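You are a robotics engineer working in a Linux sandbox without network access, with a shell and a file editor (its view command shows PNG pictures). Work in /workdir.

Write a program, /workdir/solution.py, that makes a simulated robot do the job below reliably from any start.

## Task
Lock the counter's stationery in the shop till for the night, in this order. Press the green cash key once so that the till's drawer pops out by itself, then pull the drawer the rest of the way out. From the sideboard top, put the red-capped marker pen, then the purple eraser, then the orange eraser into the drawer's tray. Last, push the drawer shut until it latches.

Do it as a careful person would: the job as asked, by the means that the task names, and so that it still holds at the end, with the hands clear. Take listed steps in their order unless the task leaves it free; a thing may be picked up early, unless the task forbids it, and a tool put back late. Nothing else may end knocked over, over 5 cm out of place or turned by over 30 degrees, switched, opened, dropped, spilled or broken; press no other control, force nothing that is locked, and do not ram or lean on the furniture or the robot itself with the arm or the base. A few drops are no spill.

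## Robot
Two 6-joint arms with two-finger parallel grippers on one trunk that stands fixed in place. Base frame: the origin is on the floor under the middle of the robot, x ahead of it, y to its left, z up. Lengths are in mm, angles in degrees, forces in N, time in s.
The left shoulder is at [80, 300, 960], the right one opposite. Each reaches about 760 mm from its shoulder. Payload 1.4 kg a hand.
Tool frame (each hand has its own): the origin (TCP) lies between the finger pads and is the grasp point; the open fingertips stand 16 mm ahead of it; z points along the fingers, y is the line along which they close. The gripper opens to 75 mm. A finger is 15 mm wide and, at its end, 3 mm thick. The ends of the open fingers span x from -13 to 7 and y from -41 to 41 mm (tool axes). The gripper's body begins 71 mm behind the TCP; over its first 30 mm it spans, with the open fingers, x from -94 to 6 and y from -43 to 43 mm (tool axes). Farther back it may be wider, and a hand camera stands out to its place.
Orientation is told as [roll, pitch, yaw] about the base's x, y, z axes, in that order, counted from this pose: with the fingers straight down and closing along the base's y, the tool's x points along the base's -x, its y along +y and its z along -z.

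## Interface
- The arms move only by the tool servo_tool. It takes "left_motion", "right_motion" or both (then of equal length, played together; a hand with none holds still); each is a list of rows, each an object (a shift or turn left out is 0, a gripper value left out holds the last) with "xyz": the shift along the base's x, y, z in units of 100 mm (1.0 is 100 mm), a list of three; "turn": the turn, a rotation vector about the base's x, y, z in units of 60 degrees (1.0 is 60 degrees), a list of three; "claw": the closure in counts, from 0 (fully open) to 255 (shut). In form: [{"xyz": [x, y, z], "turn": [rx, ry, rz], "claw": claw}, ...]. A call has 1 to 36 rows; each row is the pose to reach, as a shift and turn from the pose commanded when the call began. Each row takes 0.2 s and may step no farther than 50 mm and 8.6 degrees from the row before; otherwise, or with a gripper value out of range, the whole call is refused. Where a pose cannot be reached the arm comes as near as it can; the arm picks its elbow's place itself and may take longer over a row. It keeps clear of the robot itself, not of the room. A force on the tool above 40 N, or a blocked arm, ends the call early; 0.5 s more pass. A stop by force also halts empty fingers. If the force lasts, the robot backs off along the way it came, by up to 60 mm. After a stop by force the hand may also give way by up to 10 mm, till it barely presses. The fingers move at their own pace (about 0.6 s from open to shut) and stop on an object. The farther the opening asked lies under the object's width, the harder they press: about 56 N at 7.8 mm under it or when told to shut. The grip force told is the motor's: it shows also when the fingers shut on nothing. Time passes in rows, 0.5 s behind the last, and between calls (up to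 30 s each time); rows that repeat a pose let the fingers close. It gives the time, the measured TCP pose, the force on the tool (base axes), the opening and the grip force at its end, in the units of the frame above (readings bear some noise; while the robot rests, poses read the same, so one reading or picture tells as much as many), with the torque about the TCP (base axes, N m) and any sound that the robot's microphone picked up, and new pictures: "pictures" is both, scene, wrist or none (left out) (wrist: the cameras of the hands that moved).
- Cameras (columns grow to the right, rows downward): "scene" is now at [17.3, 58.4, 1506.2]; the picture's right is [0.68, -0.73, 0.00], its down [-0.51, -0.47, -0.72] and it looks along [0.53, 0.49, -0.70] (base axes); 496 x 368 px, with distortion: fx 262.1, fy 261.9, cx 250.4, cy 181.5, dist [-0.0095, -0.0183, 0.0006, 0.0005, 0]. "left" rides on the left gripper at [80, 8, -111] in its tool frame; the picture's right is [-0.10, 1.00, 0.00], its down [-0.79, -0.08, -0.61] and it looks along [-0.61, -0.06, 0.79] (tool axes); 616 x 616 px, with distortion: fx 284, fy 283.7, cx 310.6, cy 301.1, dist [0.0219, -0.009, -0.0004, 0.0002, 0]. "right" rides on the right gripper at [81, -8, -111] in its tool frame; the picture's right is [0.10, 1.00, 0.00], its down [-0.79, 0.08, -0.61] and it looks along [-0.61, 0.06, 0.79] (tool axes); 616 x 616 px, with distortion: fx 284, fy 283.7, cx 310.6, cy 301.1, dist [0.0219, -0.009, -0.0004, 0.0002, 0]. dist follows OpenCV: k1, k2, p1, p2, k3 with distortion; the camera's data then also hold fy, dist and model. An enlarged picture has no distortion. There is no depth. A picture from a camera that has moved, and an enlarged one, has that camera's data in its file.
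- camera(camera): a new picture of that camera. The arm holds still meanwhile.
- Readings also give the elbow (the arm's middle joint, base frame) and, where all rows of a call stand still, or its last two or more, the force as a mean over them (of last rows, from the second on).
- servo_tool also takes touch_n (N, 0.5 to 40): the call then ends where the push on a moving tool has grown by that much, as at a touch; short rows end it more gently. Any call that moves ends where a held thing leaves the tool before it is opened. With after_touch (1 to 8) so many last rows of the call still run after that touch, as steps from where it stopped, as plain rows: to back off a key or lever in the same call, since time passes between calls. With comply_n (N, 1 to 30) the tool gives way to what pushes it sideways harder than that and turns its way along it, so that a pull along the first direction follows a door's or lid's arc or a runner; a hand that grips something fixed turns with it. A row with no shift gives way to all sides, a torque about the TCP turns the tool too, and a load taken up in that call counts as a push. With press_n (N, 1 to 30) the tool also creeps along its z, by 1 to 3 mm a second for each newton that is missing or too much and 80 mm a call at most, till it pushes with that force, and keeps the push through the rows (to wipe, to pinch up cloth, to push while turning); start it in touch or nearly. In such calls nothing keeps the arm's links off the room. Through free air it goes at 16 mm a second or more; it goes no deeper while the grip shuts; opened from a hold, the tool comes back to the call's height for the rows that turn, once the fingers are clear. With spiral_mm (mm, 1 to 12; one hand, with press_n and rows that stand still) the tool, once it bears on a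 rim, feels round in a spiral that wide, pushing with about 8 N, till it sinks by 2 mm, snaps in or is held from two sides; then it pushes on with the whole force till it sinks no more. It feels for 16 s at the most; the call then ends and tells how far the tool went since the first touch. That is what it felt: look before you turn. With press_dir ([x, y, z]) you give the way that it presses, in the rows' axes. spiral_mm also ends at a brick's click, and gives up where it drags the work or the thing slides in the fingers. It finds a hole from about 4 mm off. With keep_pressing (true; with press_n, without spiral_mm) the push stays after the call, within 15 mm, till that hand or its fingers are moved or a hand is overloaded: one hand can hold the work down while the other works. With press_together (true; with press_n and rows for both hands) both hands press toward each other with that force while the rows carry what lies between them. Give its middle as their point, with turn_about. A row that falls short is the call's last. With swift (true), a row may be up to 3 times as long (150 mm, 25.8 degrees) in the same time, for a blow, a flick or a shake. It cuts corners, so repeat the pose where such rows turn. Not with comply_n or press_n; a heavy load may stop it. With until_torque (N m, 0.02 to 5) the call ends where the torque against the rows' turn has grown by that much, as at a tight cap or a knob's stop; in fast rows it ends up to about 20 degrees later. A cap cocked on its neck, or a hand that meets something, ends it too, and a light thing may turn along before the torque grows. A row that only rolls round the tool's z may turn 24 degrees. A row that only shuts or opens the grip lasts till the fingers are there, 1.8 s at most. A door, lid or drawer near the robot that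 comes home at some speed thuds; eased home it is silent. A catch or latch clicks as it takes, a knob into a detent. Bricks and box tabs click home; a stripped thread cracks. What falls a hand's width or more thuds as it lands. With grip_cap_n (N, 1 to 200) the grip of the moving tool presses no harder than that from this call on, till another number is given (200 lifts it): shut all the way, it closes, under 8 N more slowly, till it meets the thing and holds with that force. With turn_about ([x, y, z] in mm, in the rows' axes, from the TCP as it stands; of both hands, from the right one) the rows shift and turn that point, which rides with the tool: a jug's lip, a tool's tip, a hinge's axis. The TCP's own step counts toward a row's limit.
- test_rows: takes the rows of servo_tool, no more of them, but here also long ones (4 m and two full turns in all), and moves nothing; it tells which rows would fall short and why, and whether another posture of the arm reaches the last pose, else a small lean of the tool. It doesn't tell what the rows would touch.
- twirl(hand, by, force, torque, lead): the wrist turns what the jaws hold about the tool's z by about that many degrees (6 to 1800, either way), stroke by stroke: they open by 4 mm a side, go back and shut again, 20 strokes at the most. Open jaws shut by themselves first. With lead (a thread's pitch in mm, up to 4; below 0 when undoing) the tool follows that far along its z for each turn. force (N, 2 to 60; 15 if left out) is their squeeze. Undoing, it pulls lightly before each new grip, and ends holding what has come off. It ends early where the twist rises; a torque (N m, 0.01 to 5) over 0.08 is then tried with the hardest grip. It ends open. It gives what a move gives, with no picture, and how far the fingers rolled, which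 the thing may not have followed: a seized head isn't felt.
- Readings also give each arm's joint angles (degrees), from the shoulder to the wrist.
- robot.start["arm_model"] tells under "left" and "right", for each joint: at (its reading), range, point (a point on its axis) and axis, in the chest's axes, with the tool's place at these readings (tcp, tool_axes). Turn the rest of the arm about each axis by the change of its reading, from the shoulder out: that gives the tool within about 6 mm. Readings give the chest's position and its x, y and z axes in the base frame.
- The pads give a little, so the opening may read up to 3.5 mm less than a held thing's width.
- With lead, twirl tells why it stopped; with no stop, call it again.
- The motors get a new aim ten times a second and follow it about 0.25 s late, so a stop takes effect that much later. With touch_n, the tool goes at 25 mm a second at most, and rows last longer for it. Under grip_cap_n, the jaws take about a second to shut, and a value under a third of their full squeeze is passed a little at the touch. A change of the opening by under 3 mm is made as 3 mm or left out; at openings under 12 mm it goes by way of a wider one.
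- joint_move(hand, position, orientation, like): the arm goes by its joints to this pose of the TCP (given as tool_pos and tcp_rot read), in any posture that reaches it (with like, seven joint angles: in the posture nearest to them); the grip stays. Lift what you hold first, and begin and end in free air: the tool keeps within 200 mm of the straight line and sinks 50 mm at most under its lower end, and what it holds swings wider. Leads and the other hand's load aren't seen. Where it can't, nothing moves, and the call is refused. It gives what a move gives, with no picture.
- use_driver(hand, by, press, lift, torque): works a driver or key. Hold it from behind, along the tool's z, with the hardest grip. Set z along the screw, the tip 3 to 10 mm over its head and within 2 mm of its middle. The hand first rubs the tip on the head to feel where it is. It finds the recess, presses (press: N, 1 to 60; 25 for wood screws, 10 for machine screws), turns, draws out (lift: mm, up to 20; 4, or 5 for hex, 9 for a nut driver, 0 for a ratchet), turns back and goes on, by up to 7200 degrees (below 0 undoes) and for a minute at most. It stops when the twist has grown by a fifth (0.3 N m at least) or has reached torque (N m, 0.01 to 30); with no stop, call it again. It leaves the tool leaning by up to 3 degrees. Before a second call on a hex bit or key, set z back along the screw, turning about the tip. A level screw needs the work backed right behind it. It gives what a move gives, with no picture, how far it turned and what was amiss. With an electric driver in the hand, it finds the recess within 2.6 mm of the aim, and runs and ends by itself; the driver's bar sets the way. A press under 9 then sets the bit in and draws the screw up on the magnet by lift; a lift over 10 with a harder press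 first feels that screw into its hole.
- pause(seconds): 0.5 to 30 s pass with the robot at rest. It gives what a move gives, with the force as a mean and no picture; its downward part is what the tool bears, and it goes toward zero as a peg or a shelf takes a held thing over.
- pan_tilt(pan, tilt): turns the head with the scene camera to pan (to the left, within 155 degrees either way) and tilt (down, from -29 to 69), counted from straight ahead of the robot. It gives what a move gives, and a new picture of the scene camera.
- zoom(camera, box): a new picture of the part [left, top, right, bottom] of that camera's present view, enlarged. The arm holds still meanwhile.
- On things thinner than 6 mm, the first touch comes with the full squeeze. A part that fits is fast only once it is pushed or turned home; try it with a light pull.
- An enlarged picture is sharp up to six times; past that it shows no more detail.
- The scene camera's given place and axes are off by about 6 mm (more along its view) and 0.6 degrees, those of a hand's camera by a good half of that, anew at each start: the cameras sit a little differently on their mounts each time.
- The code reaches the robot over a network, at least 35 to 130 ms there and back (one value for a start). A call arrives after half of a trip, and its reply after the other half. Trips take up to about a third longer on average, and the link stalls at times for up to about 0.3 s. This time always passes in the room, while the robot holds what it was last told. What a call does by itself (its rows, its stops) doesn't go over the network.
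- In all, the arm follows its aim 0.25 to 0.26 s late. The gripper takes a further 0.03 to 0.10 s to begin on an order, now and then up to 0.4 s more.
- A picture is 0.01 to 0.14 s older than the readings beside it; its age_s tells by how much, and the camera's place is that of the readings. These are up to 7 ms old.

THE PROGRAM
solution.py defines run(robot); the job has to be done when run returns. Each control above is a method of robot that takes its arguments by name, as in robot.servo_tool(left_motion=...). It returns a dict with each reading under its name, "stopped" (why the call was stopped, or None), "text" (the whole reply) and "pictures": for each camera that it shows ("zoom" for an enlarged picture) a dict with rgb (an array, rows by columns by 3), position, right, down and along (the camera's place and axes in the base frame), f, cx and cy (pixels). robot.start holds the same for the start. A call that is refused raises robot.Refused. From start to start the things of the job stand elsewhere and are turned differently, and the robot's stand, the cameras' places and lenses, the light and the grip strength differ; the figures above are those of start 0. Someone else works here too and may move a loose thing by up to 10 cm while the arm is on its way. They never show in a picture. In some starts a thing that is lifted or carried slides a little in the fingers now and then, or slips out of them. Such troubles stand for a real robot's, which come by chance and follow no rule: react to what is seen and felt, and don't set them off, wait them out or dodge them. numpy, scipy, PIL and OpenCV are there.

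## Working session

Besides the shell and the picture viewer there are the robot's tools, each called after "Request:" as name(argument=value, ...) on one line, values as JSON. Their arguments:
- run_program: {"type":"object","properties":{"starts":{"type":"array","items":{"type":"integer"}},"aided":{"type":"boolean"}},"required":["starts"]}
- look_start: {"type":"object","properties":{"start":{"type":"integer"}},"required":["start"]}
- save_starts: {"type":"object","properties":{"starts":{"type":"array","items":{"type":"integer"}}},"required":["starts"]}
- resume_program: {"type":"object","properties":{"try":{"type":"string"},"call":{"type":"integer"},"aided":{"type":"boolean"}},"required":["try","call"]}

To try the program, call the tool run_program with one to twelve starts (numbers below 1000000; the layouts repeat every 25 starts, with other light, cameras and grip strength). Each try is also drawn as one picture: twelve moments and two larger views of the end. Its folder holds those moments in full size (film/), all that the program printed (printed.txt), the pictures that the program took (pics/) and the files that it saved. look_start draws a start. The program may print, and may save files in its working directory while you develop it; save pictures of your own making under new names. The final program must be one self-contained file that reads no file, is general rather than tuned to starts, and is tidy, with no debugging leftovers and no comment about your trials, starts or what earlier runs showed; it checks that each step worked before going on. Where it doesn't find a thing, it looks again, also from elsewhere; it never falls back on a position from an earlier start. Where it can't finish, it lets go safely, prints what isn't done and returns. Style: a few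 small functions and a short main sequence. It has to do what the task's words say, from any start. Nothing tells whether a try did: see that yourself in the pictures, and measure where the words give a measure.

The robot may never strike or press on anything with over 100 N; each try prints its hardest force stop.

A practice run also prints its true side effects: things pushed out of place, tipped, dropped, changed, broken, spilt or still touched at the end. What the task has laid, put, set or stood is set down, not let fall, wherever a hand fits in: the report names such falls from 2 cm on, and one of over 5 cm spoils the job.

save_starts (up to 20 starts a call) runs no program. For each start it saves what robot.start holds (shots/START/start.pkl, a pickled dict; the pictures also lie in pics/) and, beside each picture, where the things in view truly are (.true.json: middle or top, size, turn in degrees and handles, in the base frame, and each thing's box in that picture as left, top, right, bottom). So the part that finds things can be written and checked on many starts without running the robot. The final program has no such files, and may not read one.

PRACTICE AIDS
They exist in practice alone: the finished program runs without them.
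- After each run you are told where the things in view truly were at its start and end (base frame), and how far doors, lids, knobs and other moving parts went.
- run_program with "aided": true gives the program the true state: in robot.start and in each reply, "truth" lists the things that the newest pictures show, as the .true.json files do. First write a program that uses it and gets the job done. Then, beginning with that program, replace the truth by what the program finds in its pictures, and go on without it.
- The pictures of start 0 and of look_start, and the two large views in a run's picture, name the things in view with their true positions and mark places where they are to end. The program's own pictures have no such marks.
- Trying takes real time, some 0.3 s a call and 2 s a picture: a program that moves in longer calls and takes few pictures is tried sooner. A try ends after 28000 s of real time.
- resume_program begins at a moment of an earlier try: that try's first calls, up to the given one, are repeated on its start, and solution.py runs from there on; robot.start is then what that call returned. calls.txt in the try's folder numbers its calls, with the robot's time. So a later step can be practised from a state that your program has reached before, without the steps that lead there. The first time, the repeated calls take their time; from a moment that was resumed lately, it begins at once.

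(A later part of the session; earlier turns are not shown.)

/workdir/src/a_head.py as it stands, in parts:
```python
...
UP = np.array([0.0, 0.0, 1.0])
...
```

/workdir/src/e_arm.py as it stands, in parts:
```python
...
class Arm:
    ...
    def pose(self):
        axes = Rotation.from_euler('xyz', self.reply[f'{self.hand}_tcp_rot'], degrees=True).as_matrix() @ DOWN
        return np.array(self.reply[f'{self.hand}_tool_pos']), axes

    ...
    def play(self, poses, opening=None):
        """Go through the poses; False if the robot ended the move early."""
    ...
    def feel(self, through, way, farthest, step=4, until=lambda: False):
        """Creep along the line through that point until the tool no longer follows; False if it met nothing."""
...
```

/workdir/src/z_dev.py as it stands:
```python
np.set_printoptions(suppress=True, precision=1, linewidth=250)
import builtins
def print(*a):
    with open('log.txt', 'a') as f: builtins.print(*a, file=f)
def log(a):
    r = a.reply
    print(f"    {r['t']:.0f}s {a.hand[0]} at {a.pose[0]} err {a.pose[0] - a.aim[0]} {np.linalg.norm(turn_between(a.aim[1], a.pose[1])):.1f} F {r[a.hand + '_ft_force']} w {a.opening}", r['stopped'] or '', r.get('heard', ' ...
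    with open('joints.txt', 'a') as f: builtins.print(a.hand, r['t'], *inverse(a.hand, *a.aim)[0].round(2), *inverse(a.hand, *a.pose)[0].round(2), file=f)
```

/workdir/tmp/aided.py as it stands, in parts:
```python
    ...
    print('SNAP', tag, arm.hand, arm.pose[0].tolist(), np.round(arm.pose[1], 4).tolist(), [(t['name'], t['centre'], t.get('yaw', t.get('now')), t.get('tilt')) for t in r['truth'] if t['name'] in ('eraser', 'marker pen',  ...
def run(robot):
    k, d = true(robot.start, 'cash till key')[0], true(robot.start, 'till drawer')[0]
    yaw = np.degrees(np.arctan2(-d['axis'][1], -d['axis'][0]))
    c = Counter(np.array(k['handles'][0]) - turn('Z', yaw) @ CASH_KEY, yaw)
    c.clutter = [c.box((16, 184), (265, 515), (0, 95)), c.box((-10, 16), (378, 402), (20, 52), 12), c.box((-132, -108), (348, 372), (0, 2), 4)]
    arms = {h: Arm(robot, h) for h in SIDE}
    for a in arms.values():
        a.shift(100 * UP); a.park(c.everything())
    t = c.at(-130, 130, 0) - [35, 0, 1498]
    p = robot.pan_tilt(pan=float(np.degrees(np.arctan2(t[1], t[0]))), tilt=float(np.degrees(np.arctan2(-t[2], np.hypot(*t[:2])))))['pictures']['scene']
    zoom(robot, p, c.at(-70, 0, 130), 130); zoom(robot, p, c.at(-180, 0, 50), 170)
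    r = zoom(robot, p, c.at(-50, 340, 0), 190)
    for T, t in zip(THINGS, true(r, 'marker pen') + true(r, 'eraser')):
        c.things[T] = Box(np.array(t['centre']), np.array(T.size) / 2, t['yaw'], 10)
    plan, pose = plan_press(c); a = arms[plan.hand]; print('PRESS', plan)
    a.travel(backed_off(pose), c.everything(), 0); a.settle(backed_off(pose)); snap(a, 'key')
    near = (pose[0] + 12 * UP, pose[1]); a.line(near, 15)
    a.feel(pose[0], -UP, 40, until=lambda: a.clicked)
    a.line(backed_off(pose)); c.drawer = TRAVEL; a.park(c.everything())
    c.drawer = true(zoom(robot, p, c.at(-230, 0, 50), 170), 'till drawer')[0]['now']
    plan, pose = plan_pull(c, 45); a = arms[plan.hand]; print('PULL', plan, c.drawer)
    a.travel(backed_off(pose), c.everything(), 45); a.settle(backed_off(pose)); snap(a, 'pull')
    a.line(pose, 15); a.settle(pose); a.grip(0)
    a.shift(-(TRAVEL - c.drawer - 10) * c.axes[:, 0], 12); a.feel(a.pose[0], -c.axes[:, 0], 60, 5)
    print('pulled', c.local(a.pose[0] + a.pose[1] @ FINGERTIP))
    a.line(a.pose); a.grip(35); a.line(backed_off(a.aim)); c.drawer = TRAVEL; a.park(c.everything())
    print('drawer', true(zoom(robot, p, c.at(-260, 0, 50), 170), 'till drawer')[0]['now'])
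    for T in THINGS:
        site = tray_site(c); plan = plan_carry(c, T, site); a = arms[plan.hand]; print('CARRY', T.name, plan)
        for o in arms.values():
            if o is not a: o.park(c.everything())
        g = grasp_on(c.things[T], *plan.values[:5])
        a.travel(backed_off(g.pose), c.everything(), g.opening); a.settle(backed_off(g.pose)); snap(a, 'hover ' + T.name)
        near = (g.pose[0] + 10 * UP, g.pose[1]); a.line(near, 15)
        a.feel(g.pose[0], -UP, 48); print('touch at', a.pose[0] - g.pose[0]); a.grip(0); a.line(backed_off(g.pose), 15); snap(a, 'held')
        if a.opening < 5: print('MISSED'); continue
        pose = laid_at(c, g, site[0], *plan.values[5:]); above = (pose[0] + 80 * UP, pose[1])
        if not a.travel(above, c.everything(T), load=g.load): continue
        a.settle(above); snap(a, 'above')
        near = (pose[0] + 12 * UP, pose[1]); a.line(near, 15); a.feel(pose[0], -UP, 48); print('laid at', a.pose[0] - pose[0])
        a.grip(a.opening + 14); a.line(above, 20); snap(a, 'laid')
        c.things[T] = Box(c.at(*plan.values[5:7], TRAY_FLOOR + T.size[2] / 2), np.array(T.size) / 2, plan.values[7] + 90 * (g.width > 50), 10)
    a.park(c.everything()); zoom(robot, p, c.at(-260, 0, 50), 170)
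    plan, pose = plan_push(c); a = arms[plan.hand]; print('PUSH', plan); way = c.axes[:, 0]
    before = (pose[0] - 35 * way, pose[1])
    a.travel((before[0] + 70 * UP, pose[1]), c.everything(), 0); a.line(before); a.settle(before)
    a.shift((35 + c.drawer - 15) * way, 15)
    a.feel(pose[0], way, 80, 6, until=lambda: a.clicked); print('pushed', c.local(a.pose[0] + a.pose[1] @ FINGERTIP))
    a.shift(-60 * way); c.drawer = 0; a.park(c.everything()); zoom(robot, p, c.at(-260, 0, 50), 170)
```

```bash
cd /workdir && awk '/CARRY orange/{f=1} f' runs/007_start8/log.txt | cut -c1-300 | head -34; ls runs/007_start8/pics | grep png | tr '\n' ' '; cat tmp/grid.py tmp/cam.py
```

```text
CARRY orange eraser Plan(cost=np.float64(9.102312321397708), hand='right', values=array([   8.8,   47.7,  -19.2,    0.2,   14. , -261.5,  -39.3,   -3.9,   42.8,   -3.5]))
   travel (0, 0) 0.0
    136s l at [  82.4  547.  1081.4] err [1.  1.9 0.6] 0.3 F [1.1, 1.9, 0.4] w 29.4  
   travel (4, 22) 0.02
    140s r at [ 669.8 -106.4  874.7] err [-1.1 -0.6  7.2] 0.4 F [0.4, 1.4, 0.4] w 43.0  
    141s r at [ 670.3 -105.9  868. ] err [-1.5 -0.6  6.2] 0.4 F [-5.5, -2.0, 0.1] w 43.0  
SNAP hover orange eraser right [670.3, -105.9, 868.0] [[-0.6261, -0.1482, 0.7655], [-0.3442, 0.9335, -0.1008], [-0.6997, -0.3266, -0.6355]] [('till drawer', [476.0, -320.0, 832.0], 149.5, None), ('marker pen', [420.0, -263.0, 824.0], -83.0, 145), ('eraser', [418.0, -400.0, 822.0], -177.0, 0), ('eras
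    142s r at [ 681.3 -105.   835.9] err [-1.4  2.4  6.9] 0.3 F [-10.4, -3.8, 1.5] w 43.0  
    143s r at [ 682.9 -106.1  834.4] err [-0.7  2.8  9.4] 0.4 F [-9.1, -3.6, 1.9] w 43.0  
    144s r at [ 686.1 -106.3  834.4] err [ 2.6  3.4 13.4] 1.3 F [8.7, 5.9, 3.2] w 43.0  
touch at [ 3.4  1.1 15.4]
    145s r at [ 687.3 -106.2  833.7] err [ 3.8  3.5 12.7] 1.5 F [-2.1, -0.5, -0.1] w 0.0  
    147s r at [ 671.2 -107.2  860.3] err [ 0.3 -1.4 -7.2] 0.5 F [14.3, 5.6, 0.2] w 0.0  
SNAP held right [671.2, -107.2, 860.3] [[-0.6319, -0.141, 0.7621], [-0.336, 0.9359, -0.1054], [-0.6984, -0.3227, -0.6388]] [('till drawer', [476.0, -320.0, 832.0], 149.5, None), ('marker pen', [420.0, -263.0, 824.0], -83.0, 145), ('eraser', [418.0, -400.0, 822.0], -177.0, 0), ('eraser', [690.0, -130
MISSED
   travel (8, 0) 0.0
    151s r at [ 330.  -617.7 1062.1] err [ 2.8 -2.9  0.2] 0.6 F [5.3, -4.2, 4.5] w 0.0  
    154s r at [  82.9 -547.3 1081.3] err [ 1.5 -2.2  0.5] 0.7 F [1.3, -1.8, 3.8] w 0.0  
PUSH Plan(cost=np.float64(0.9934658760474137), hand='right', values=array([-85.2,   5.9,  56.1]))
   travel (0, 0) 0.0
    158s r at [ 300.  -411.1  936.3] err [-0.9 -4.7  0.7] 0.8 F [1.7, -4.4, 2.4] w 0.0  
    159s r at [ 302.8 -409.2  880.4] err [ 1.9 -2.8 14.8] 0.5 F [-1.4, -0.7, 2.0] w 0.0  
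    160s r at [ 302.8 -409.1  880.3] err [ 3.4 -4.9 26.6] 0.7 F [-0.7, -0.2, 2.2] w 0.0  
    163s r at [ 454.8 -404.2  863.1] err [-14.6   0.    9.4] 3.6 F [-9.9, 1.6, 0.1] w 0.0  
    163s r at [ 458.4 -403.9  862.2] err [-17.    1.7   7. ] 4.5 F [-10.5, 0.7, 0.3] w 0.0  
    164s r at [ 463.1 -405.   862.7] err [-18.3   2.1   5.5] 4.8 F [-7.9, 1.4, 1.7] w 0.0  
    165s r at [ 467.8 -406.4  863.2] err [-19.6   1.5   4.2] 5.1 F [-9.2, 1.2, -0.3] w 0.0  
    166s r at [ 472.8 -407.1  863.3] err [-20.6   0.9   2.9] 5.4 F [-9.2, 1.4, -0.1] w 0.0  
    166s r at [ 477.6 -406.1  863.9] err [-21.8   1.5   2.1] 5.7 F [-8.5, 1.0, 0.1] w 0.0  
    167s r at [ 482.8 -406.1  863.8] err [-22.6   1.7   1. ] 6.0 F [-9.1, 0.3, 0.2] w 0.0  click
pushed [-186.2  -84.6   52.1]
    168s r at [ 448.5 -408.   882. ] err [ 3.1 -0.2 19.2] 0.7 F [6.8, -2.1, -1.1] w 0.0  
   travel (0, 0) 0.0
    172s r at [  86.7 -550.1 1100. ] err [ 5.3 -5.  19.2] 0.8 F [0.1, -1.7, 0.1] w 0.0  
000_left.png 000_right.png 000_scene.png 006_scene.png 007_zoom.png 008_zoom.png 009_zoom.png 013_right.png 021_zoom.png 029_right.png 049_zoom.png 055_left.png 069_left.png 074_left.png 084_left.png 092_right.png 104_right.png 108_right.png 120_right.png 125_right.png 131_right.png 135_zoom.png 150_zoom.png import sys, cv2, numpy as np
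# usage: grid.py out cols scale files...
out, cols, sc = sys.argv[1], int(sys.argv[2]), float(sys.argv[3])
ims=[]
for f in sys.argv[4:]:
    im=cv2.imread(f); im=cv2.resize(im,None,fx=sc,fy=sc,interpolation=cv2.INTER_AREA if sc<1 else cv2.INTER_CUBIC)
    lab='/'.join(f.split('/')[-3:][::2]) if f.count('/')>=2 else f
    cv2.putText(im,lab,(3,12),0,0.42,(0,255,255),1); ims.append(im)
h=max(i.shape[0] for i in ims); w=max(i.shape[1] for i in ims)
rows=-(-len(ims)//cols)
G=np.zeros((rows*h,cols*w,3),np.uint8)
for k,im in enumerate(ims):
    G[k//cols*h:k//cols*h+im.shape[0],k%cols*w:k%cols*w+im.shape[1]]=im
cv2.imwrite(out,G)
import numpy as np, cv2, json
from scipy.spatial.transform import Rotation as Rot
from scipy.optimize import least_squares
def load(path):
    p = json.load(open(path.replace('.png', '.json')))
    p = {k: (np.array(v, float) if isinstance(v, list) else v) for k, v in p.items()}
    p['rgb'] = cv2.imread(path)[:, :, ::-1].copy()
    return p
def axes(p): return np.array([p['right'], p['down'], p['along']])
def project(p, P):
    c = (np.asarray(P, float) - p['position']) @ axes(p).T
    x, y = c[..., 0] / c[..., 2], c[..., 1] / c[..., 2]
    k1, k2, p1, p2, k3 = p.get('dist', np.zeros(5))
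    r = x * x + y * y; g = 1 + k1 * r + k2 * r * r
    x, y = x * g + 2 * p1 * x * y + p2 * (r + 2 * x * x), y * g + p1 * (r + 2 * y * y) + 2 * p2 * x * y
    return np.stack([p['cx'] + p['f'] * x, p['cy'] + p.get('fy', p['f']) * y], -1)
def rays(p, px):
    K = np.array([[p['f'], 0, p['cx']], [0, p.get('fy', p['f']), p['cy']], [0, 0, 1]])
    n = cv2.undistortPoints(np.asarray(px, float).reshape(-1, 1, 2), K, np.asarray(p.get('dist', np.zeros(5))))[:, 0]
    return np.c_[n, np.ones(len(n))] @ axes(p)
def onplane(p, px, z, ax=2):
    d = rays(p, px); return p['position'] + d * ((z - p['position'][ax]) / d[:, ax])[:, None]
def moved(p, x):
    R = Rot.from_rotvec(np.radians(x[3:])).as_matrix()
    return {**p, 'position': p['position'] + x[:3], **{k: R @ p[k] for k in ('right', 'down', 'along')}}
```

```bash
cd /workdir && python3 tmp/grid.py tmp/a.png 3 0.8 runs/007_start12/pics/{058,071,076,089,095,108}_left.png; cat runs/007_start12/calls.txt | sed -n 58,72p | cut -c1-250
```

```text
58 75.9 s servo_tool
59 77.8 s servo_tool
60 77.8 s camera
61 82.3 s servo_tool
62 84.2 s servo_tool
63 85.2 s servo_tool
64 85.3 s camera
65 86.7 s servo_tool
66 87.5 s servo_tool
67 88.2 s servo_tool
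68 89.0 s servo_tool
69 89.8 s servo_tool
70 90.6 s servo_tool
71 91.4 s servo_tool
72 92.2 s servo_tool
```

View /workdir/tmp/a.png

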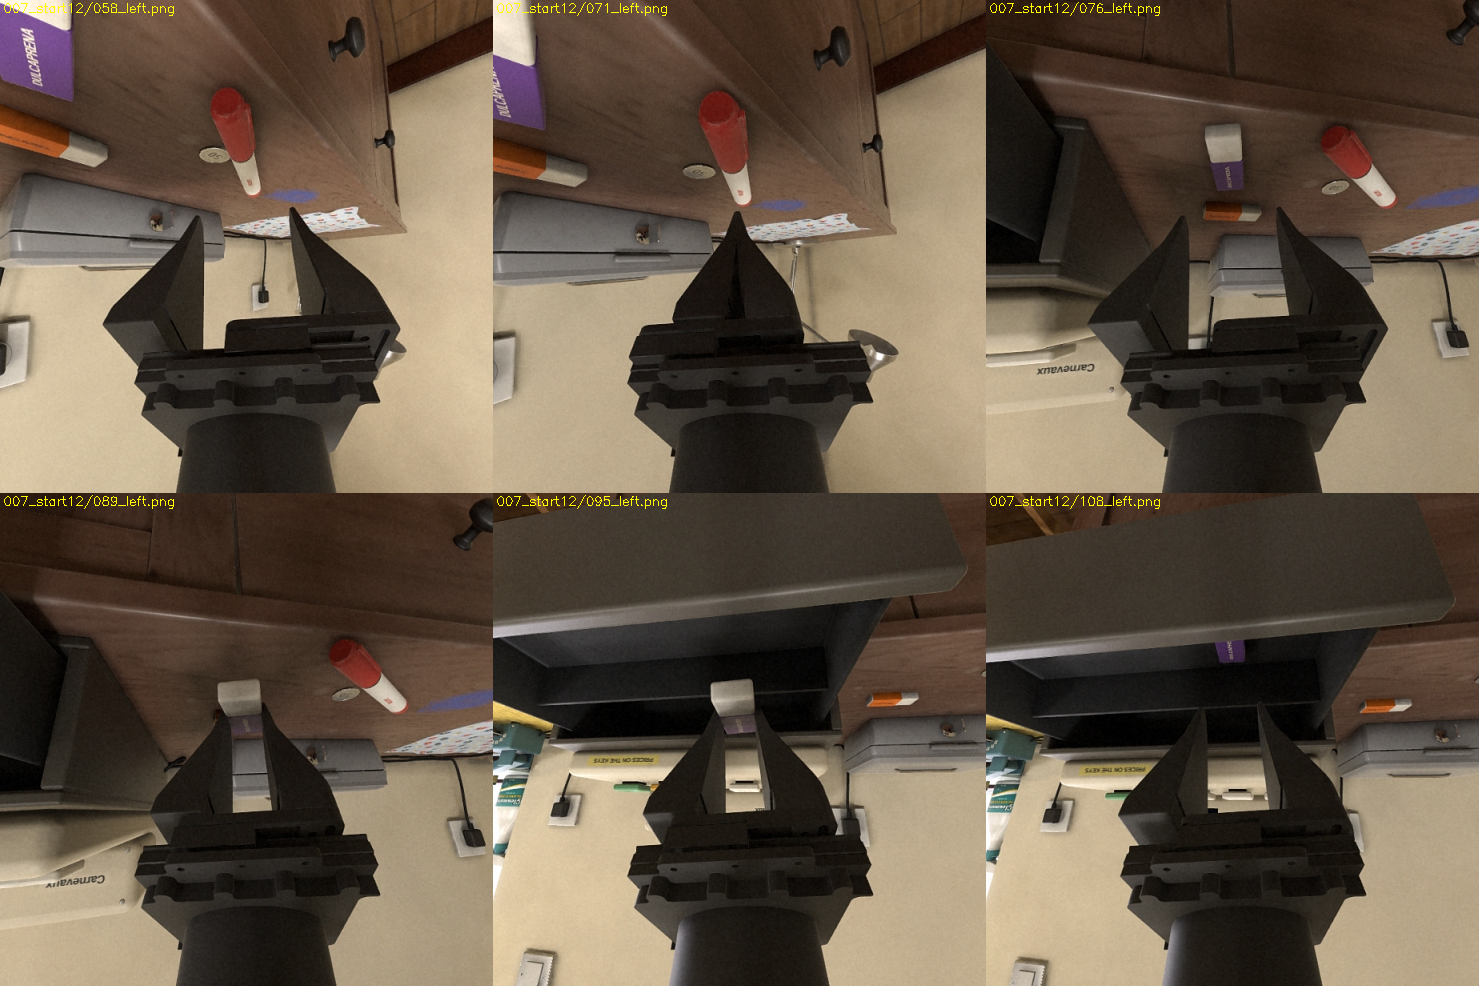

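```bash
cd /workdir
cp tmp/aided.py tmp/aided2.py && python3 - <<'E'
s=open('/workdir/tmp/aided2.py').read()
s=s.replace("def run(robot):","""def press(a, way, force, n):
    before = a.pose[0]
    a.reply = a.robot.servo_tool(**{a.hand + '_motion': [{'xyz': [0, 0, 0]}] * n}, press_n=force, press_dir=list(map(float, way)))
    print('PRESS_N', force, 'moved', a.pose[0] - before, a.reply['text'][:420].replace('\\n', ' | '), [k for k in a.reply if 'left' not in k and 'right' not in k])
    log(a); at = a.pose[0]
    a.play([a.aim]); print('  still row moved', a.pose[0] - at)
    a.aim = a.pose
def run(robot):""")
s=s.replace("a.feel(pose[0], -UP, 40, until=lambda: a.clicked)","press(a, -UP, 5, 12)")
s=s.replace("a.feel(g.pose[0], -UP, 48)","press(a, -UP, 2, 12)")
s=s.replace("a.feel(pose[0], -UP, 48)","press(a, -UP, 2, 12)")
s=s.replace("a.feel(pose[0], way, 80, 6, until=lambda: a.clicked)","press(a, way, 14, 12)")
open('/workdir/tmp/aided2.py','w').write(s)
E
cat src/a_head.py src/z_dev.py src/b_kin.py src/c_world.py src/e_arm.py tmp/aided2.py > solution.py
```

```text
(no output)
```

Request:
run_program(starts=[11,22], aided=true)

```text
start 11: the program ran to its end; ended at 144 s after 93 calls; force stops 0; side effects: none; picture: runs/008_start11/film.png
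truly, at the start (base frame, mm): cash till key middle [737.0, 126.0, 934.0], slid to -0.0 (shut 0.0, open 4.0); till drawer middle [669.0, 216.0, 832.0], slid to 0.0 (shut 0.0, open 150.0); marker pen middle [389.0, 397.0, 809.0], turned 62.0 degrees; eraser middle [465.0, 369.0, 806.0], turned -76.0 degrees; eraser middle [504.0, 436.0, 806.0], turned -58.0 degrees; coin middle [368.0, 424.0, 801.0], turned -45.0 degrees; twenty pence till key middle [578.0, 284.0, 934.0], slid to -0.0 (shut 0.0, open 4.0); fifty pence till key middle [618.0, 245.0, 934.0], slid to -0.0 (shut 0.0, open 4.0); one pound fifty till key middle [658.0, 205.0, 934.0], slid to -0.0 (shut 0.0, open 4.0); cash box lid middle [500.0, 599.0, 876.0], turned to -0.0 degrees (shut 0.0, open 105.0); cash box middle [502.0, 601.0, 826.0], turned -45.0 degrees; clear till key middle [697.0, 165.0, 934.0], slid to -0.0 (shut 0.0, open 4.0); shop till middle [707.0, 255.0, 902.0], turned -45.0 degrees; top sideboard drawer middle [334.0, 560.0, 630.0], slid to 0.0 (shut 0.0, open 308.0); shop till plug middle [670.0, 600.0, 1000.0], turned -45.0 degrees; shop till cord middle [781.0, 456.0, 818.0]
truly, at the end (base frame, mm): cash till key middle [737.0, 126.0, 934.0], slid to -0.0 (shut 0.0, open 4.0); till drawer middle [669.0, 217.0, 832.0], slid to -0.0 (shut 0.0, open 150.0); eraser middle [449.0, 317.0, 806.0], turned -79.0 degrees; eraser middle [487.0, 401.0, 806.0], turned -34.0 degrees; floral cotton square middle [166.0, 785.0, 801.0], its own corners [[-49.0, 788.0, 801.0], [147.0, 585.0, 803.0], [360.0, 777.0, 801.0], [165.0, 980.0, 803.0]], 100% lying open; coin middle [368.0, 424.0, 801.0], turned -45.0 degrees; cash box key middle [439.0, 536.0, 836.0], turned to 0.0 degrees (shut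 0.0, open 90.0)
truly, parts that move: cash till key slides from 0 (shut) to 4 (open) mm: -0 at the start, -0 to 4 on the way, -0 at the end; till drawer slides from 0 (shut) to 150 (open) mm: 0 at the start, 0 to 150 on the way, -0 at the end; twenty pence till key slides from 0 (shut) to 4 (open) mm: -0 at the start, -0 to -0 on the way, -0 at the end; fifty pence till key slides from 0 (shut) to 4 (open) mm: -0 at the start, -0 to -0 on the way, -0 at the end; one pound fifty till key slides from 0 (shut) to 4 (open) mm: -0 at the start, -0 to -0 on the way, -0 at the end; cash box lid turns from 0 (shut) to 105 (open) degrees: -0 at the start, -0 to -0 on the way, -0 at the end; clear till key slides from 0 (shut) to 4 (open) mm: -0 at the start, -0 to -0 on the way, -0 at the end; top sideboard drawer slides from 0 (shut) to 308 (open) mm: 0 at the start, 0 to 0 on the way, 0 at the end

start 22: the program ran to its end; ended at 189 s after 129 calls; force stops 0; side effects: marker on the floor; stock eraser on the floor; stock eraser on the floor; marker was dropped, not set down; stock eraser was dropped, not set down; marker pen was let fall 76 cm into its place; picture: runs/008_start22/film.png
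truly, at the start (base frame, mm): cash till key middle [808.0, 126.0, 934.0], slid to -0.0 (shut 0.0, open 4.0); till drawer middle [739.0, 216.0, 832.0], slid to 0.0 (shut 0.0, open 150.0); marker pen middle [457.0, 459.0, 809.0], turned -81.0 degrees; eraser middle [450.0, 337.0, 806.0], turned 116.0 degrees; eraser middle [533.0, 293.0, 806.0], turned 40.0 degrees; coin middle [438.0, 424.0, 801.0], turned -45.0 degrees; twenty pence till key middle [649.0, 284.0, 934.0], slid to -0.0 (shut 0.0, open 4.0); cash box key middle [509.0, 536.0, 836.0], turned to 0.0 degrees (shut 0.0, open 90.0); fifty pence till key middle [689.0, 245.0, 934.0], slid to -0.0 (shut 0.0, open 4.0); cash box lid middle [571.0, 599.0, 876.0], turned to -0.0 degrees (shut 0.0, open 105.0); one pound fifty till key middle [728.0, 205.0, 934.0], slid to -0.0 (shut 0.0, open 4.0); cash box middle [573.0, 601.0, 826.0], turned -45.0 degrees; top sideboard drawer middle [404.0, 560.0, 630.0], slid to 0.0 (shut 0.0, open 308.0); clear till key middle [768.0, 165.0, 934.0], slid to -0.0 (shut 0.0, open 4.0); shop till middle [778.0, 255.0, 902.0], turned -45.0 degrees
truly, at the end (base frame, mm): cash till key middle [808.0, 126.0, 934.0], slid to -0.0 (shut 0.0, open 4.0); till drawer middle [740.0, 216.0, 832.0], slid to -0.0 (shut 0.0, open 150.0); marker pen middle [510.0, 79.0, 8.0], turned 118.0 degrees; till coin tray top [698.0, 174.0, 816.0], turned -45.0 degrees; eraser middle [624.0, 23.0, 6.0], turned 142.0 degrees; eraser middle [606.0, 153.0, 6.0], turned 34.0 degrees; floral cotton square middle [237.0, 785.0, 801.0], its own corners [[21.0, 788.0, 801.0], [218.0, 585.0, 803.0], [431.0, 777.0, 801.0], [236.0, 980.0, 803.0]], 100% lying open
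truly, parts that move: cash till key slides from 0 (shut) to 4 (open) mm: -0 at the start, -0 to 0.4 on the way, -0 at the end; till drawer slides from 0 (shut) to 150 (open) mm: 0 at the start, 0 to 0.1 on the way, -0 at the end; twenty pence till key slides from 0 (shut) to 4 (open) mm: -0 at the start, -0 to -0 on the way, -0 at the end; cash box key turns from 0 (shut) to 90 (open) degrees: 0 at the start, 0 to 0 on the way, 0 at the end; fifty pence till key slides from 0 (shut) to 4 (open) mm: -0 at the start, -0 to -0 on the way, -0 at the end; cash box lid turns from 0 (shut) to 105 (open) degrees: -0 at the start, -0 to -0 on the way, -0 at the end; one pound fifty till key slides from 0 (shut) to 4 (open) mm: -0 at the start, -0 to -0 on the way, -0 at the end; top sideboard drawer slides from 0 (shut) to 308 (open) mm: 0 at the start, 0 to 0 on the way, 0 at the end
```

```bash
cd /workdir && grep -v SNAP runs/008_start11/log.txt | awk '/PRESS Plan/{f=1} f' | cut -c1-700 | grep -v "^    [0-9]*s .*w 1[56]\.[0-9]  $" | head -75; echo ....; grep -A3 -B2 PRESS_N runs/008_start22/log.txt | cut -c1-500 | head -8
```

```text
PRESS Plan(cost=np.float64(1.267293437689794), hand='left', values=array([  7.8,  58.4, -61. ,   0.2,  -0.8]))
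   travel (0, 8) 0.0
    16s l at [ 632.9  376.7 1090.2] err [-5.1 -1.1  3.5] 0.2 F [0.6, 0.6, 0.5] w 0.0  
    18s l at [709.1 123.7 999. ] err [-1.4  0.4  3.7] 0.4 F [-1.2, 0.2, -0.2] w 0.0  
    19s l at [712.5 123.1 995.9] err [0.8 0.2 3.5] 0.2 F [-10.2, 2.7, -2.3] w 0.0  
    19s l at [712.  123.1 993. ] err [1.9 0.  1. ] 0.4 F [3.5, -0.6, 1.9] w 0.0  
    20s l at [710.3 123.4 987.5] err [ 1.4  0.2 -6.3] 0.8 F [14.4, -4.4, 2.0] w 0.0  
    21s l at [709.5 124.  987.4] err [  0.4   0.9 -12.7] 1.3 F [2.3, 0.4, -0.2] w 0.0  
    22s l at [722.8 125.9 965.1] err [-1.1  0.8  5.9] 0.5 F [-12.3, 3.5, -1.1] w 0.0  
PRESS_N 5 moved [  7.9  -1.5 -14.4] t: 25.1 | left_tool_pos: [730.7, 124.4, 950.7] | left_tcp_rot: [-58.5, -23.6, 83.3] | left_ft_force: [1.7, -0.3, 3.8] | left_mean force: [1.99, -0.88, 3.26] | left_torque: [0.05, 0.05, 0.02] | left_gripper_width: 0.0 | left_grasp_force: 35.6 | left_joint angles: [16.1, 55.5, 0.0, 53.7, 11.5, 110.3, 74.4] | left_elbow: [288.1, 234.1, 1110.1] | right_tool_pos: [79.9, -545.8, 1080.6] | right_tcp_rot: [-0.3, -19.8, -84.8] | right_ft_force: [1.1 ['stopped', 'text', 't', 'chest position', 'chest axes', 'head pan, tilt', 'heard', 'truth', 'pictures']
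    25s l at [730.7 124.4 950.7] err [ 6.8 -0.7 -8.5] 3.4 F [1.7, -0.3, 3.8] w 0.0  click, click
    26s l at [730.7 124.4 950.7] err [ 6.8 -0.7 -8.5] 3.4 F [3.0, -1.2, 3.3] w 0.0  
  still row moved [0. 0. 0.]
    27s l at [706.1 128.9 958. ] err [ -4.4   5.6 -37.3] 3.9 F [3.0, 0.1, -1.8] w 0.0  
   travel (4, 0) 0.0
    32s l at [ 307.6  615.9 1046.7] err [ -2.7   3.5 -30.4] 3.6 F [1.7, 1.2, 0.6] w 0.0  
    34s l at [  76.5  550.2 1054.7] err [ -4.9   5.1 -26.1] 3.3 F [1.3, 1.8, 1.9] w 0.0  
PULL Plan(cost=np.float64(0.04765930954621143), hand='left', values=array([13.3, -0.3, 17.5,  0.1])) 102.3
   travel (0, 0) 0.0
    39s l at [505.2 199.7 938.8] err [ -9.4   4.6 -25.5] 3.7 F [-9.1, 3.0, -2.6] w 45.5  
    40s l at [487.4  76.9 907.5] err [ -7.9   5.2 -24.2] 3.7 F [-8.1, 4.1, -1.4] w 45.5  
    42s l at [493.1  71.5 863.2] err [ -5.2   2.9 -18.7] 3.8 F [-1.8, 1.5, 1.3] w 45.5  
    43s l at [494.7  68.2 872.6] err [ -7.8   1.9 -24.2] 3.7 F [-6.2, 3.5, -1.3] w 45.5  
pulled [-327.6   14.8   57.7]
    51s l at [459.3  35.8 855.7] err [ -3.7   0.6 -17.9] 3.0 F [0.9, 0.1, 1.0] w 35.1  
    52s l at [454.   42.1 887. ] err [ -5.9   4.1 -36.4] 3.3 F [-3.9, 2.2, -3.6] w 35.1  
   travel (0, 0) 0.0
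    56s l at [ 152.2  568.1 1046.7] err [ -5.4   5.5 -26.1] 3.6 F [2.2, 3.9, 3.0] w 35.1  
    57s l at [  77.   547.9 1055.1] err [ -4.4   2.8 -25.7] 3.5 F [0.2, 1.4, -0.4] w 35.1  
drawer 98.9
CARRY marker pen Plan(cost=np.float64(0.22317170635816538), hand='left', values=array([  63. ,    8.9,    0.2,   -0.1,   35.9, -262.4,   57.2,  -44.7,    8.4,    1.1]))
   travel (0, 0) 0.0
    60s r at [  79.7 -545.3 1080.3] err [-1.7 -0.2 -0.5] 0.3 F [0.1, -1.3, 1.1] w 75.1  
   travel (0, 0) 0.0
    63s l at [380.6 387.8 847.5] err [ -3.5   0.4 -19.2] 2.6 F [-2.8, -1.0, 1.3] w 55.1  
    64s l at [377.5 386.5 852. ] err [ -9.3  -0.6 -30.1] 4.6 F [2.5, 0.4, -3.1] w 55.1  
    66s l at [384.4 389.8 816. ] err [ -0.6   0.4 -10.8] 2.4 F [-4.8, -1.0, 9.5] w 55.1  
PRESS_N 2 moved [-0.1  0.4  0.4] t: 68.5 | left_tool_pos: [384.3, 390.2, 816.4] | left_tcp_rot: [2.2, -8.1, 61.7] | left_ft_force: [-1.5, -0.4, 5.2] | left_mean force: [-2.63, -0.48, 6.12] | left_torque: [-0.09, -0.19, 0.03] | left_gripper_width: 55.1 | left_grasp_force: 0.0 | left_joint angles: [-17.2, 26.3, 0.0, 110.0, 39.4, 97.2, 44.4] | left_elbow: [191.0, 340.0, 1196.9] | right_tool_pos: [79.7, -545.2, 1080.3] | right_tcp_rot: [-0.2, -19.8, -84.8] | right_ft_force: [0 ['stopped', 'text', 't', 'chest position', 'chest axes', 'head pan, tilt', 'truth', 'pictures']
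    68s l at [384.3 390.2 816.4] err [ -0.7   0.8 -10.4] 2.4 F [-1.5, -0.4, 5.2] w 55.1  
    69s l at [384.3 390.2 816.4] err [ -0.7   0.8 -10.4] 2.4 F [-1.8, -0.9, 5.7] w 55.1  
  still row moved [0. 0. 0.]
touch at [-0.7  0.8 -0.4]
   travel (4, 22) 0.0
PRESS_N 2 moved [0.1 0.3 1.6] t: 81.9 | left_tool_pos: [477.4, 116.8, 901.5] | left_tcp_rot: [4.6, -11.2, -45.4] | left_ft_force: [-8.2, 3.9, 8.3] | left_mean force: [-7.89, 3.94, 10.37] | left_torque: [-0.01, 0.07, -0.03] | left_gripper_width: 15.5 | left_grasp_force: 50.9 | left_joint angles: [25.7, 41.2, 0.0, 65.6, 61.0, 90.6, -19.3] | left_elbow: [234.9, 216.0, 1159.0] | right_tool_pos: [79.7, -545.1, 1080.3] | right_tcp_rot: [-0.2, -19.8, -84.8] | right_ft_force: [ ['stopped', 'text', 't', 'chest position', 'chest axes', 'head pan, tilt', 'truth', 'pictures']
  still row moved [0. 0. 0.]
laid at [ 2.3  1.3 68. ]
    84s l at [477.8 117.3 901.9] err [0.4 0.5 0.4] 0.1 F [-6.0, 3.1, 8.8] w 29.6  
    84s l at [474.2 113.  900.6] err [ -0.9  -2.5 -12.9] 1.2 F [-9.1, 4.0, 3.6] w 29.6  
CARRY purple eraser Plan(cost=np.float64(0.7194260828586303), hand='left', values=array([ -75.9,   28.1,   -1.1,   -0. ,   35.9, -266.3,  -45.1,   34.7,   28.9,  -11.9]))
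   travel (0, 0) 0.0
    87s r at [  79.7 -545.  1080.3] err [-1.7  0.1 -0.5] 0.3 F [1.0, -0.2, 0.3] w 75.1  
   travel (4, 22) 0.0
    91s l at [458.3 379.8 837.2] err [ -4.3  -0.6 -29.5] 3.7 F [0.5, 0.8, 0.6] w 58.8  
    92s l at [462.6 378.4 817.2] err [ -1.4   4.8 -10. ] 3.3 F [1.7, 2.6, 10.7] w 58.5  
PRESS_N 2 moved [-0.3 -0.3  0.8] t: 94.9 | left_tool_pos: [462.3, 378.1, 818.0] | left_tcp_rot: [-2.2, -25.0, -75.1] | left_ft_force: [1.3, 3.0, 6.3] | left_mean force: [1.91, 2.99, 6.72] | left_torque: [0.0, -0.18, 0.02] | left_gripper_width: 58.5 | left_grasp_force: 0.0 | left_joint angles: [-15.2, 39.5, 0.0, 88.2, 54.8, 65.1, -91.4] | left_elbow: [240.9, 348.9, 1164.0] | right_tool_pos: [79.7, -545.0, 1080.3] | right_tcp_rot: [-0.2, -19.8, -84.8] | right_ft_force: [0.4, ['stopped', 'text', 't', 'chest position', 'chest axes', 'head pan, tilt', 'truth', 'pictures']
    95s l at [462.3 378.1 818. ] err [-1.7  4.5 -9.2] 3.3 F [1.3, 3.0, 6.3] w 58.5  
    96s l at [462.3 378.1 818. ] err [-1.7  4.5 -9.2] 3.3 F [0.7, 2.4, 6.0] w 58.5  
  still row moved [0. 0. 0.]
touch at [-1.7  4.5  0.8]
    97s l at [472.6 379.8 816.4] err [10.3  1.7 -1.6] 2.6 F [-0.1, 2.7, 3.7] w 0.0  
    98s l at [456.6 373.7 845.5] err [ -6.   -6.7 -21.2] 2.1 F [5.1, 2.4, -1.9] w 0.0  
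MISSED
CARRY orange eraser Plan(cost=np.float64(5.000839891944013), hand='left', values=array([  34.8,   47.1,    0.7,   -0. ,   35.5, -259.5,  -61.2,   24.2,   39.6,   -6. ]))
   travel (0, 0) 0.0
    101s r at [  79.6 -544.7 1080.4] err [-1.8  0.4 -0.4] 0.3 F [1.2, -0.5, 0.7] w 75.1  
   travel (4, 14) 0.29
    106s l at [495.8 421.8 926.5] err [-2.7 -5.3 -8.1] 1.7 F [-1.1, 0.0, 3.2] w 74.4  
    107s l at [483.4 420.8 850.9] err [ -5.4  -4.4 -13.5] 1.4 F [-3.9, -1.4, 1.1] w 74.4  
    108s l at [488.  422.8 858.7] err [ -5.1  -5.9 -16.5] 1.6 F [-1.2, -0.5, -1.3] w 74.4  
    108s l at [488.6 424.3 861.3] err [ -5.1  -6.3 -18.5] 1.6 F [-1.6, 0.0, -2.3] w 74.4  
    110s l at [507.8 429.3 831.7] err [ 9.9 -2.4  6. ] 4.2 F [0.5, -0.9, 5.0] w 74.4  
PRESS_N 2 moved [ 3.8  2.4 -2.8] t: 112.8 | left_tool_pos: [511.6, 431.7, 828.9] | left_tcp_rot: [-2.1, -51.9, 35.7] | left_ft_force: [0.4, 0.2, 3.6] | left_mean force: [-0.46, -0.69, 5.28] | left_torque: [0.08, 0.07, 0.0] | left_gripper_width: 74.4 | left_grasp_force: 0.0 | left_joint angles: [-11.8, 27.1, 0.0, 122.8, -19.8, 106.6, 15.1] | left_elbow: [196.9, 328.9, 1195.0] | right_tool_pos: [79.6, -544.7, 1080.4] | right_tcp_rot: [-0.2, -19.8, -84.8] | right_ft_force: [- ['stopped', 'text', 't', 'chest position', 'chest axes', 'head pan, tilt', 'truth', 'pictures']
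    113s l at [511.6 431.7 828.9] err [13.7  0.   3.2] 5.2 F [0.4, 0.2, 3.6] w 74.4  
    114s l at [511.6 431.7 828.8] err [13.7  0.   3.1] 5.2 F [-1.0, -0.8, 4.5] w 74.4  
  still row moved [ 0.   0.  -0.1]
....
SNAP key left [769.5, 123.6, 990.7] [[-0.1576, -0.2351, 0.9591], [-0.761, 0.6479, 0.0338], [-0.6293, -0.7246, -0.281]] [('till drawer', [739.0, 216.0, 832.0], 0.0, None), ('marker pen', [457.0, 459.0, 809.0], -81.0, 0), ('eraser', [450.0, 337.0, 806.0], 116.0, 0), ('eraser', [533.0, 293.0, 806.0], 40.0, 0)]
    23s l at [781.3 123.5 958.7] err [-3.2 -0.8  2.9] 0.6 F [1.9, -2.3, 1.4] w 0.0  
PRESS_N 5 moved [  3.9  -0.8 -20.1] t: 25.7 | left_tool_pos: [785.2, 122.7, 938.6] | left_tcp_rot: [-71.0, -38.9, 79.8] | left_ft_force: [-4.2, 0.8, 2.2] | left_mean force: [0.15, -0.33, 2.5] | left_torque: [0.03, 0.11, 0.02] | left_gripper_width: 0.0 | left_grasp_force: 35.7 | left_joint angles: [14.7, 69.5, 0.0, 39.8, -4.1, 106.1, 53.9] | left_elbow: [319.2, 232.1, 1052.1] | right_tool_pos: [82.5, -545.9, 1080.4] | right_tcp_rot: [-0.4, -19.7, -84.9] | right_ft_force: [1.5, ['stopped', 'text',
    26s l at [785.2 122.7 938.6] err [  0.7  -1.6 -17.2] 1.9 F [-4.2, 0.8, 2.2] w 0.0  
    26s l at [785.2 122.7 938.6] err [  0.7  -1.6 -17.2] 1.9 F [-1.8, 0.2, 2.7] w 0.0  
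  still row moved [0. 0. 0.]
--
SNAP hover marker pen left [457.2, 447.8, 854.3] [[0.139, -0.9874, -0.0757], [-0.9193, -0.1571, 0.3608], [-0.3681, 0.0195, -0.9296]] [('till drawer', [740.0, 216.0, 832.0], 0.1, None), ('marker pen', [457.0, 459.0, 809.0], -81.0, 0), ('eraser', [450.0, 337.0, 806.0], 116.0, 0), ('eraser', [533.0, 293.0, 806.0], 40.0, 0)]
```

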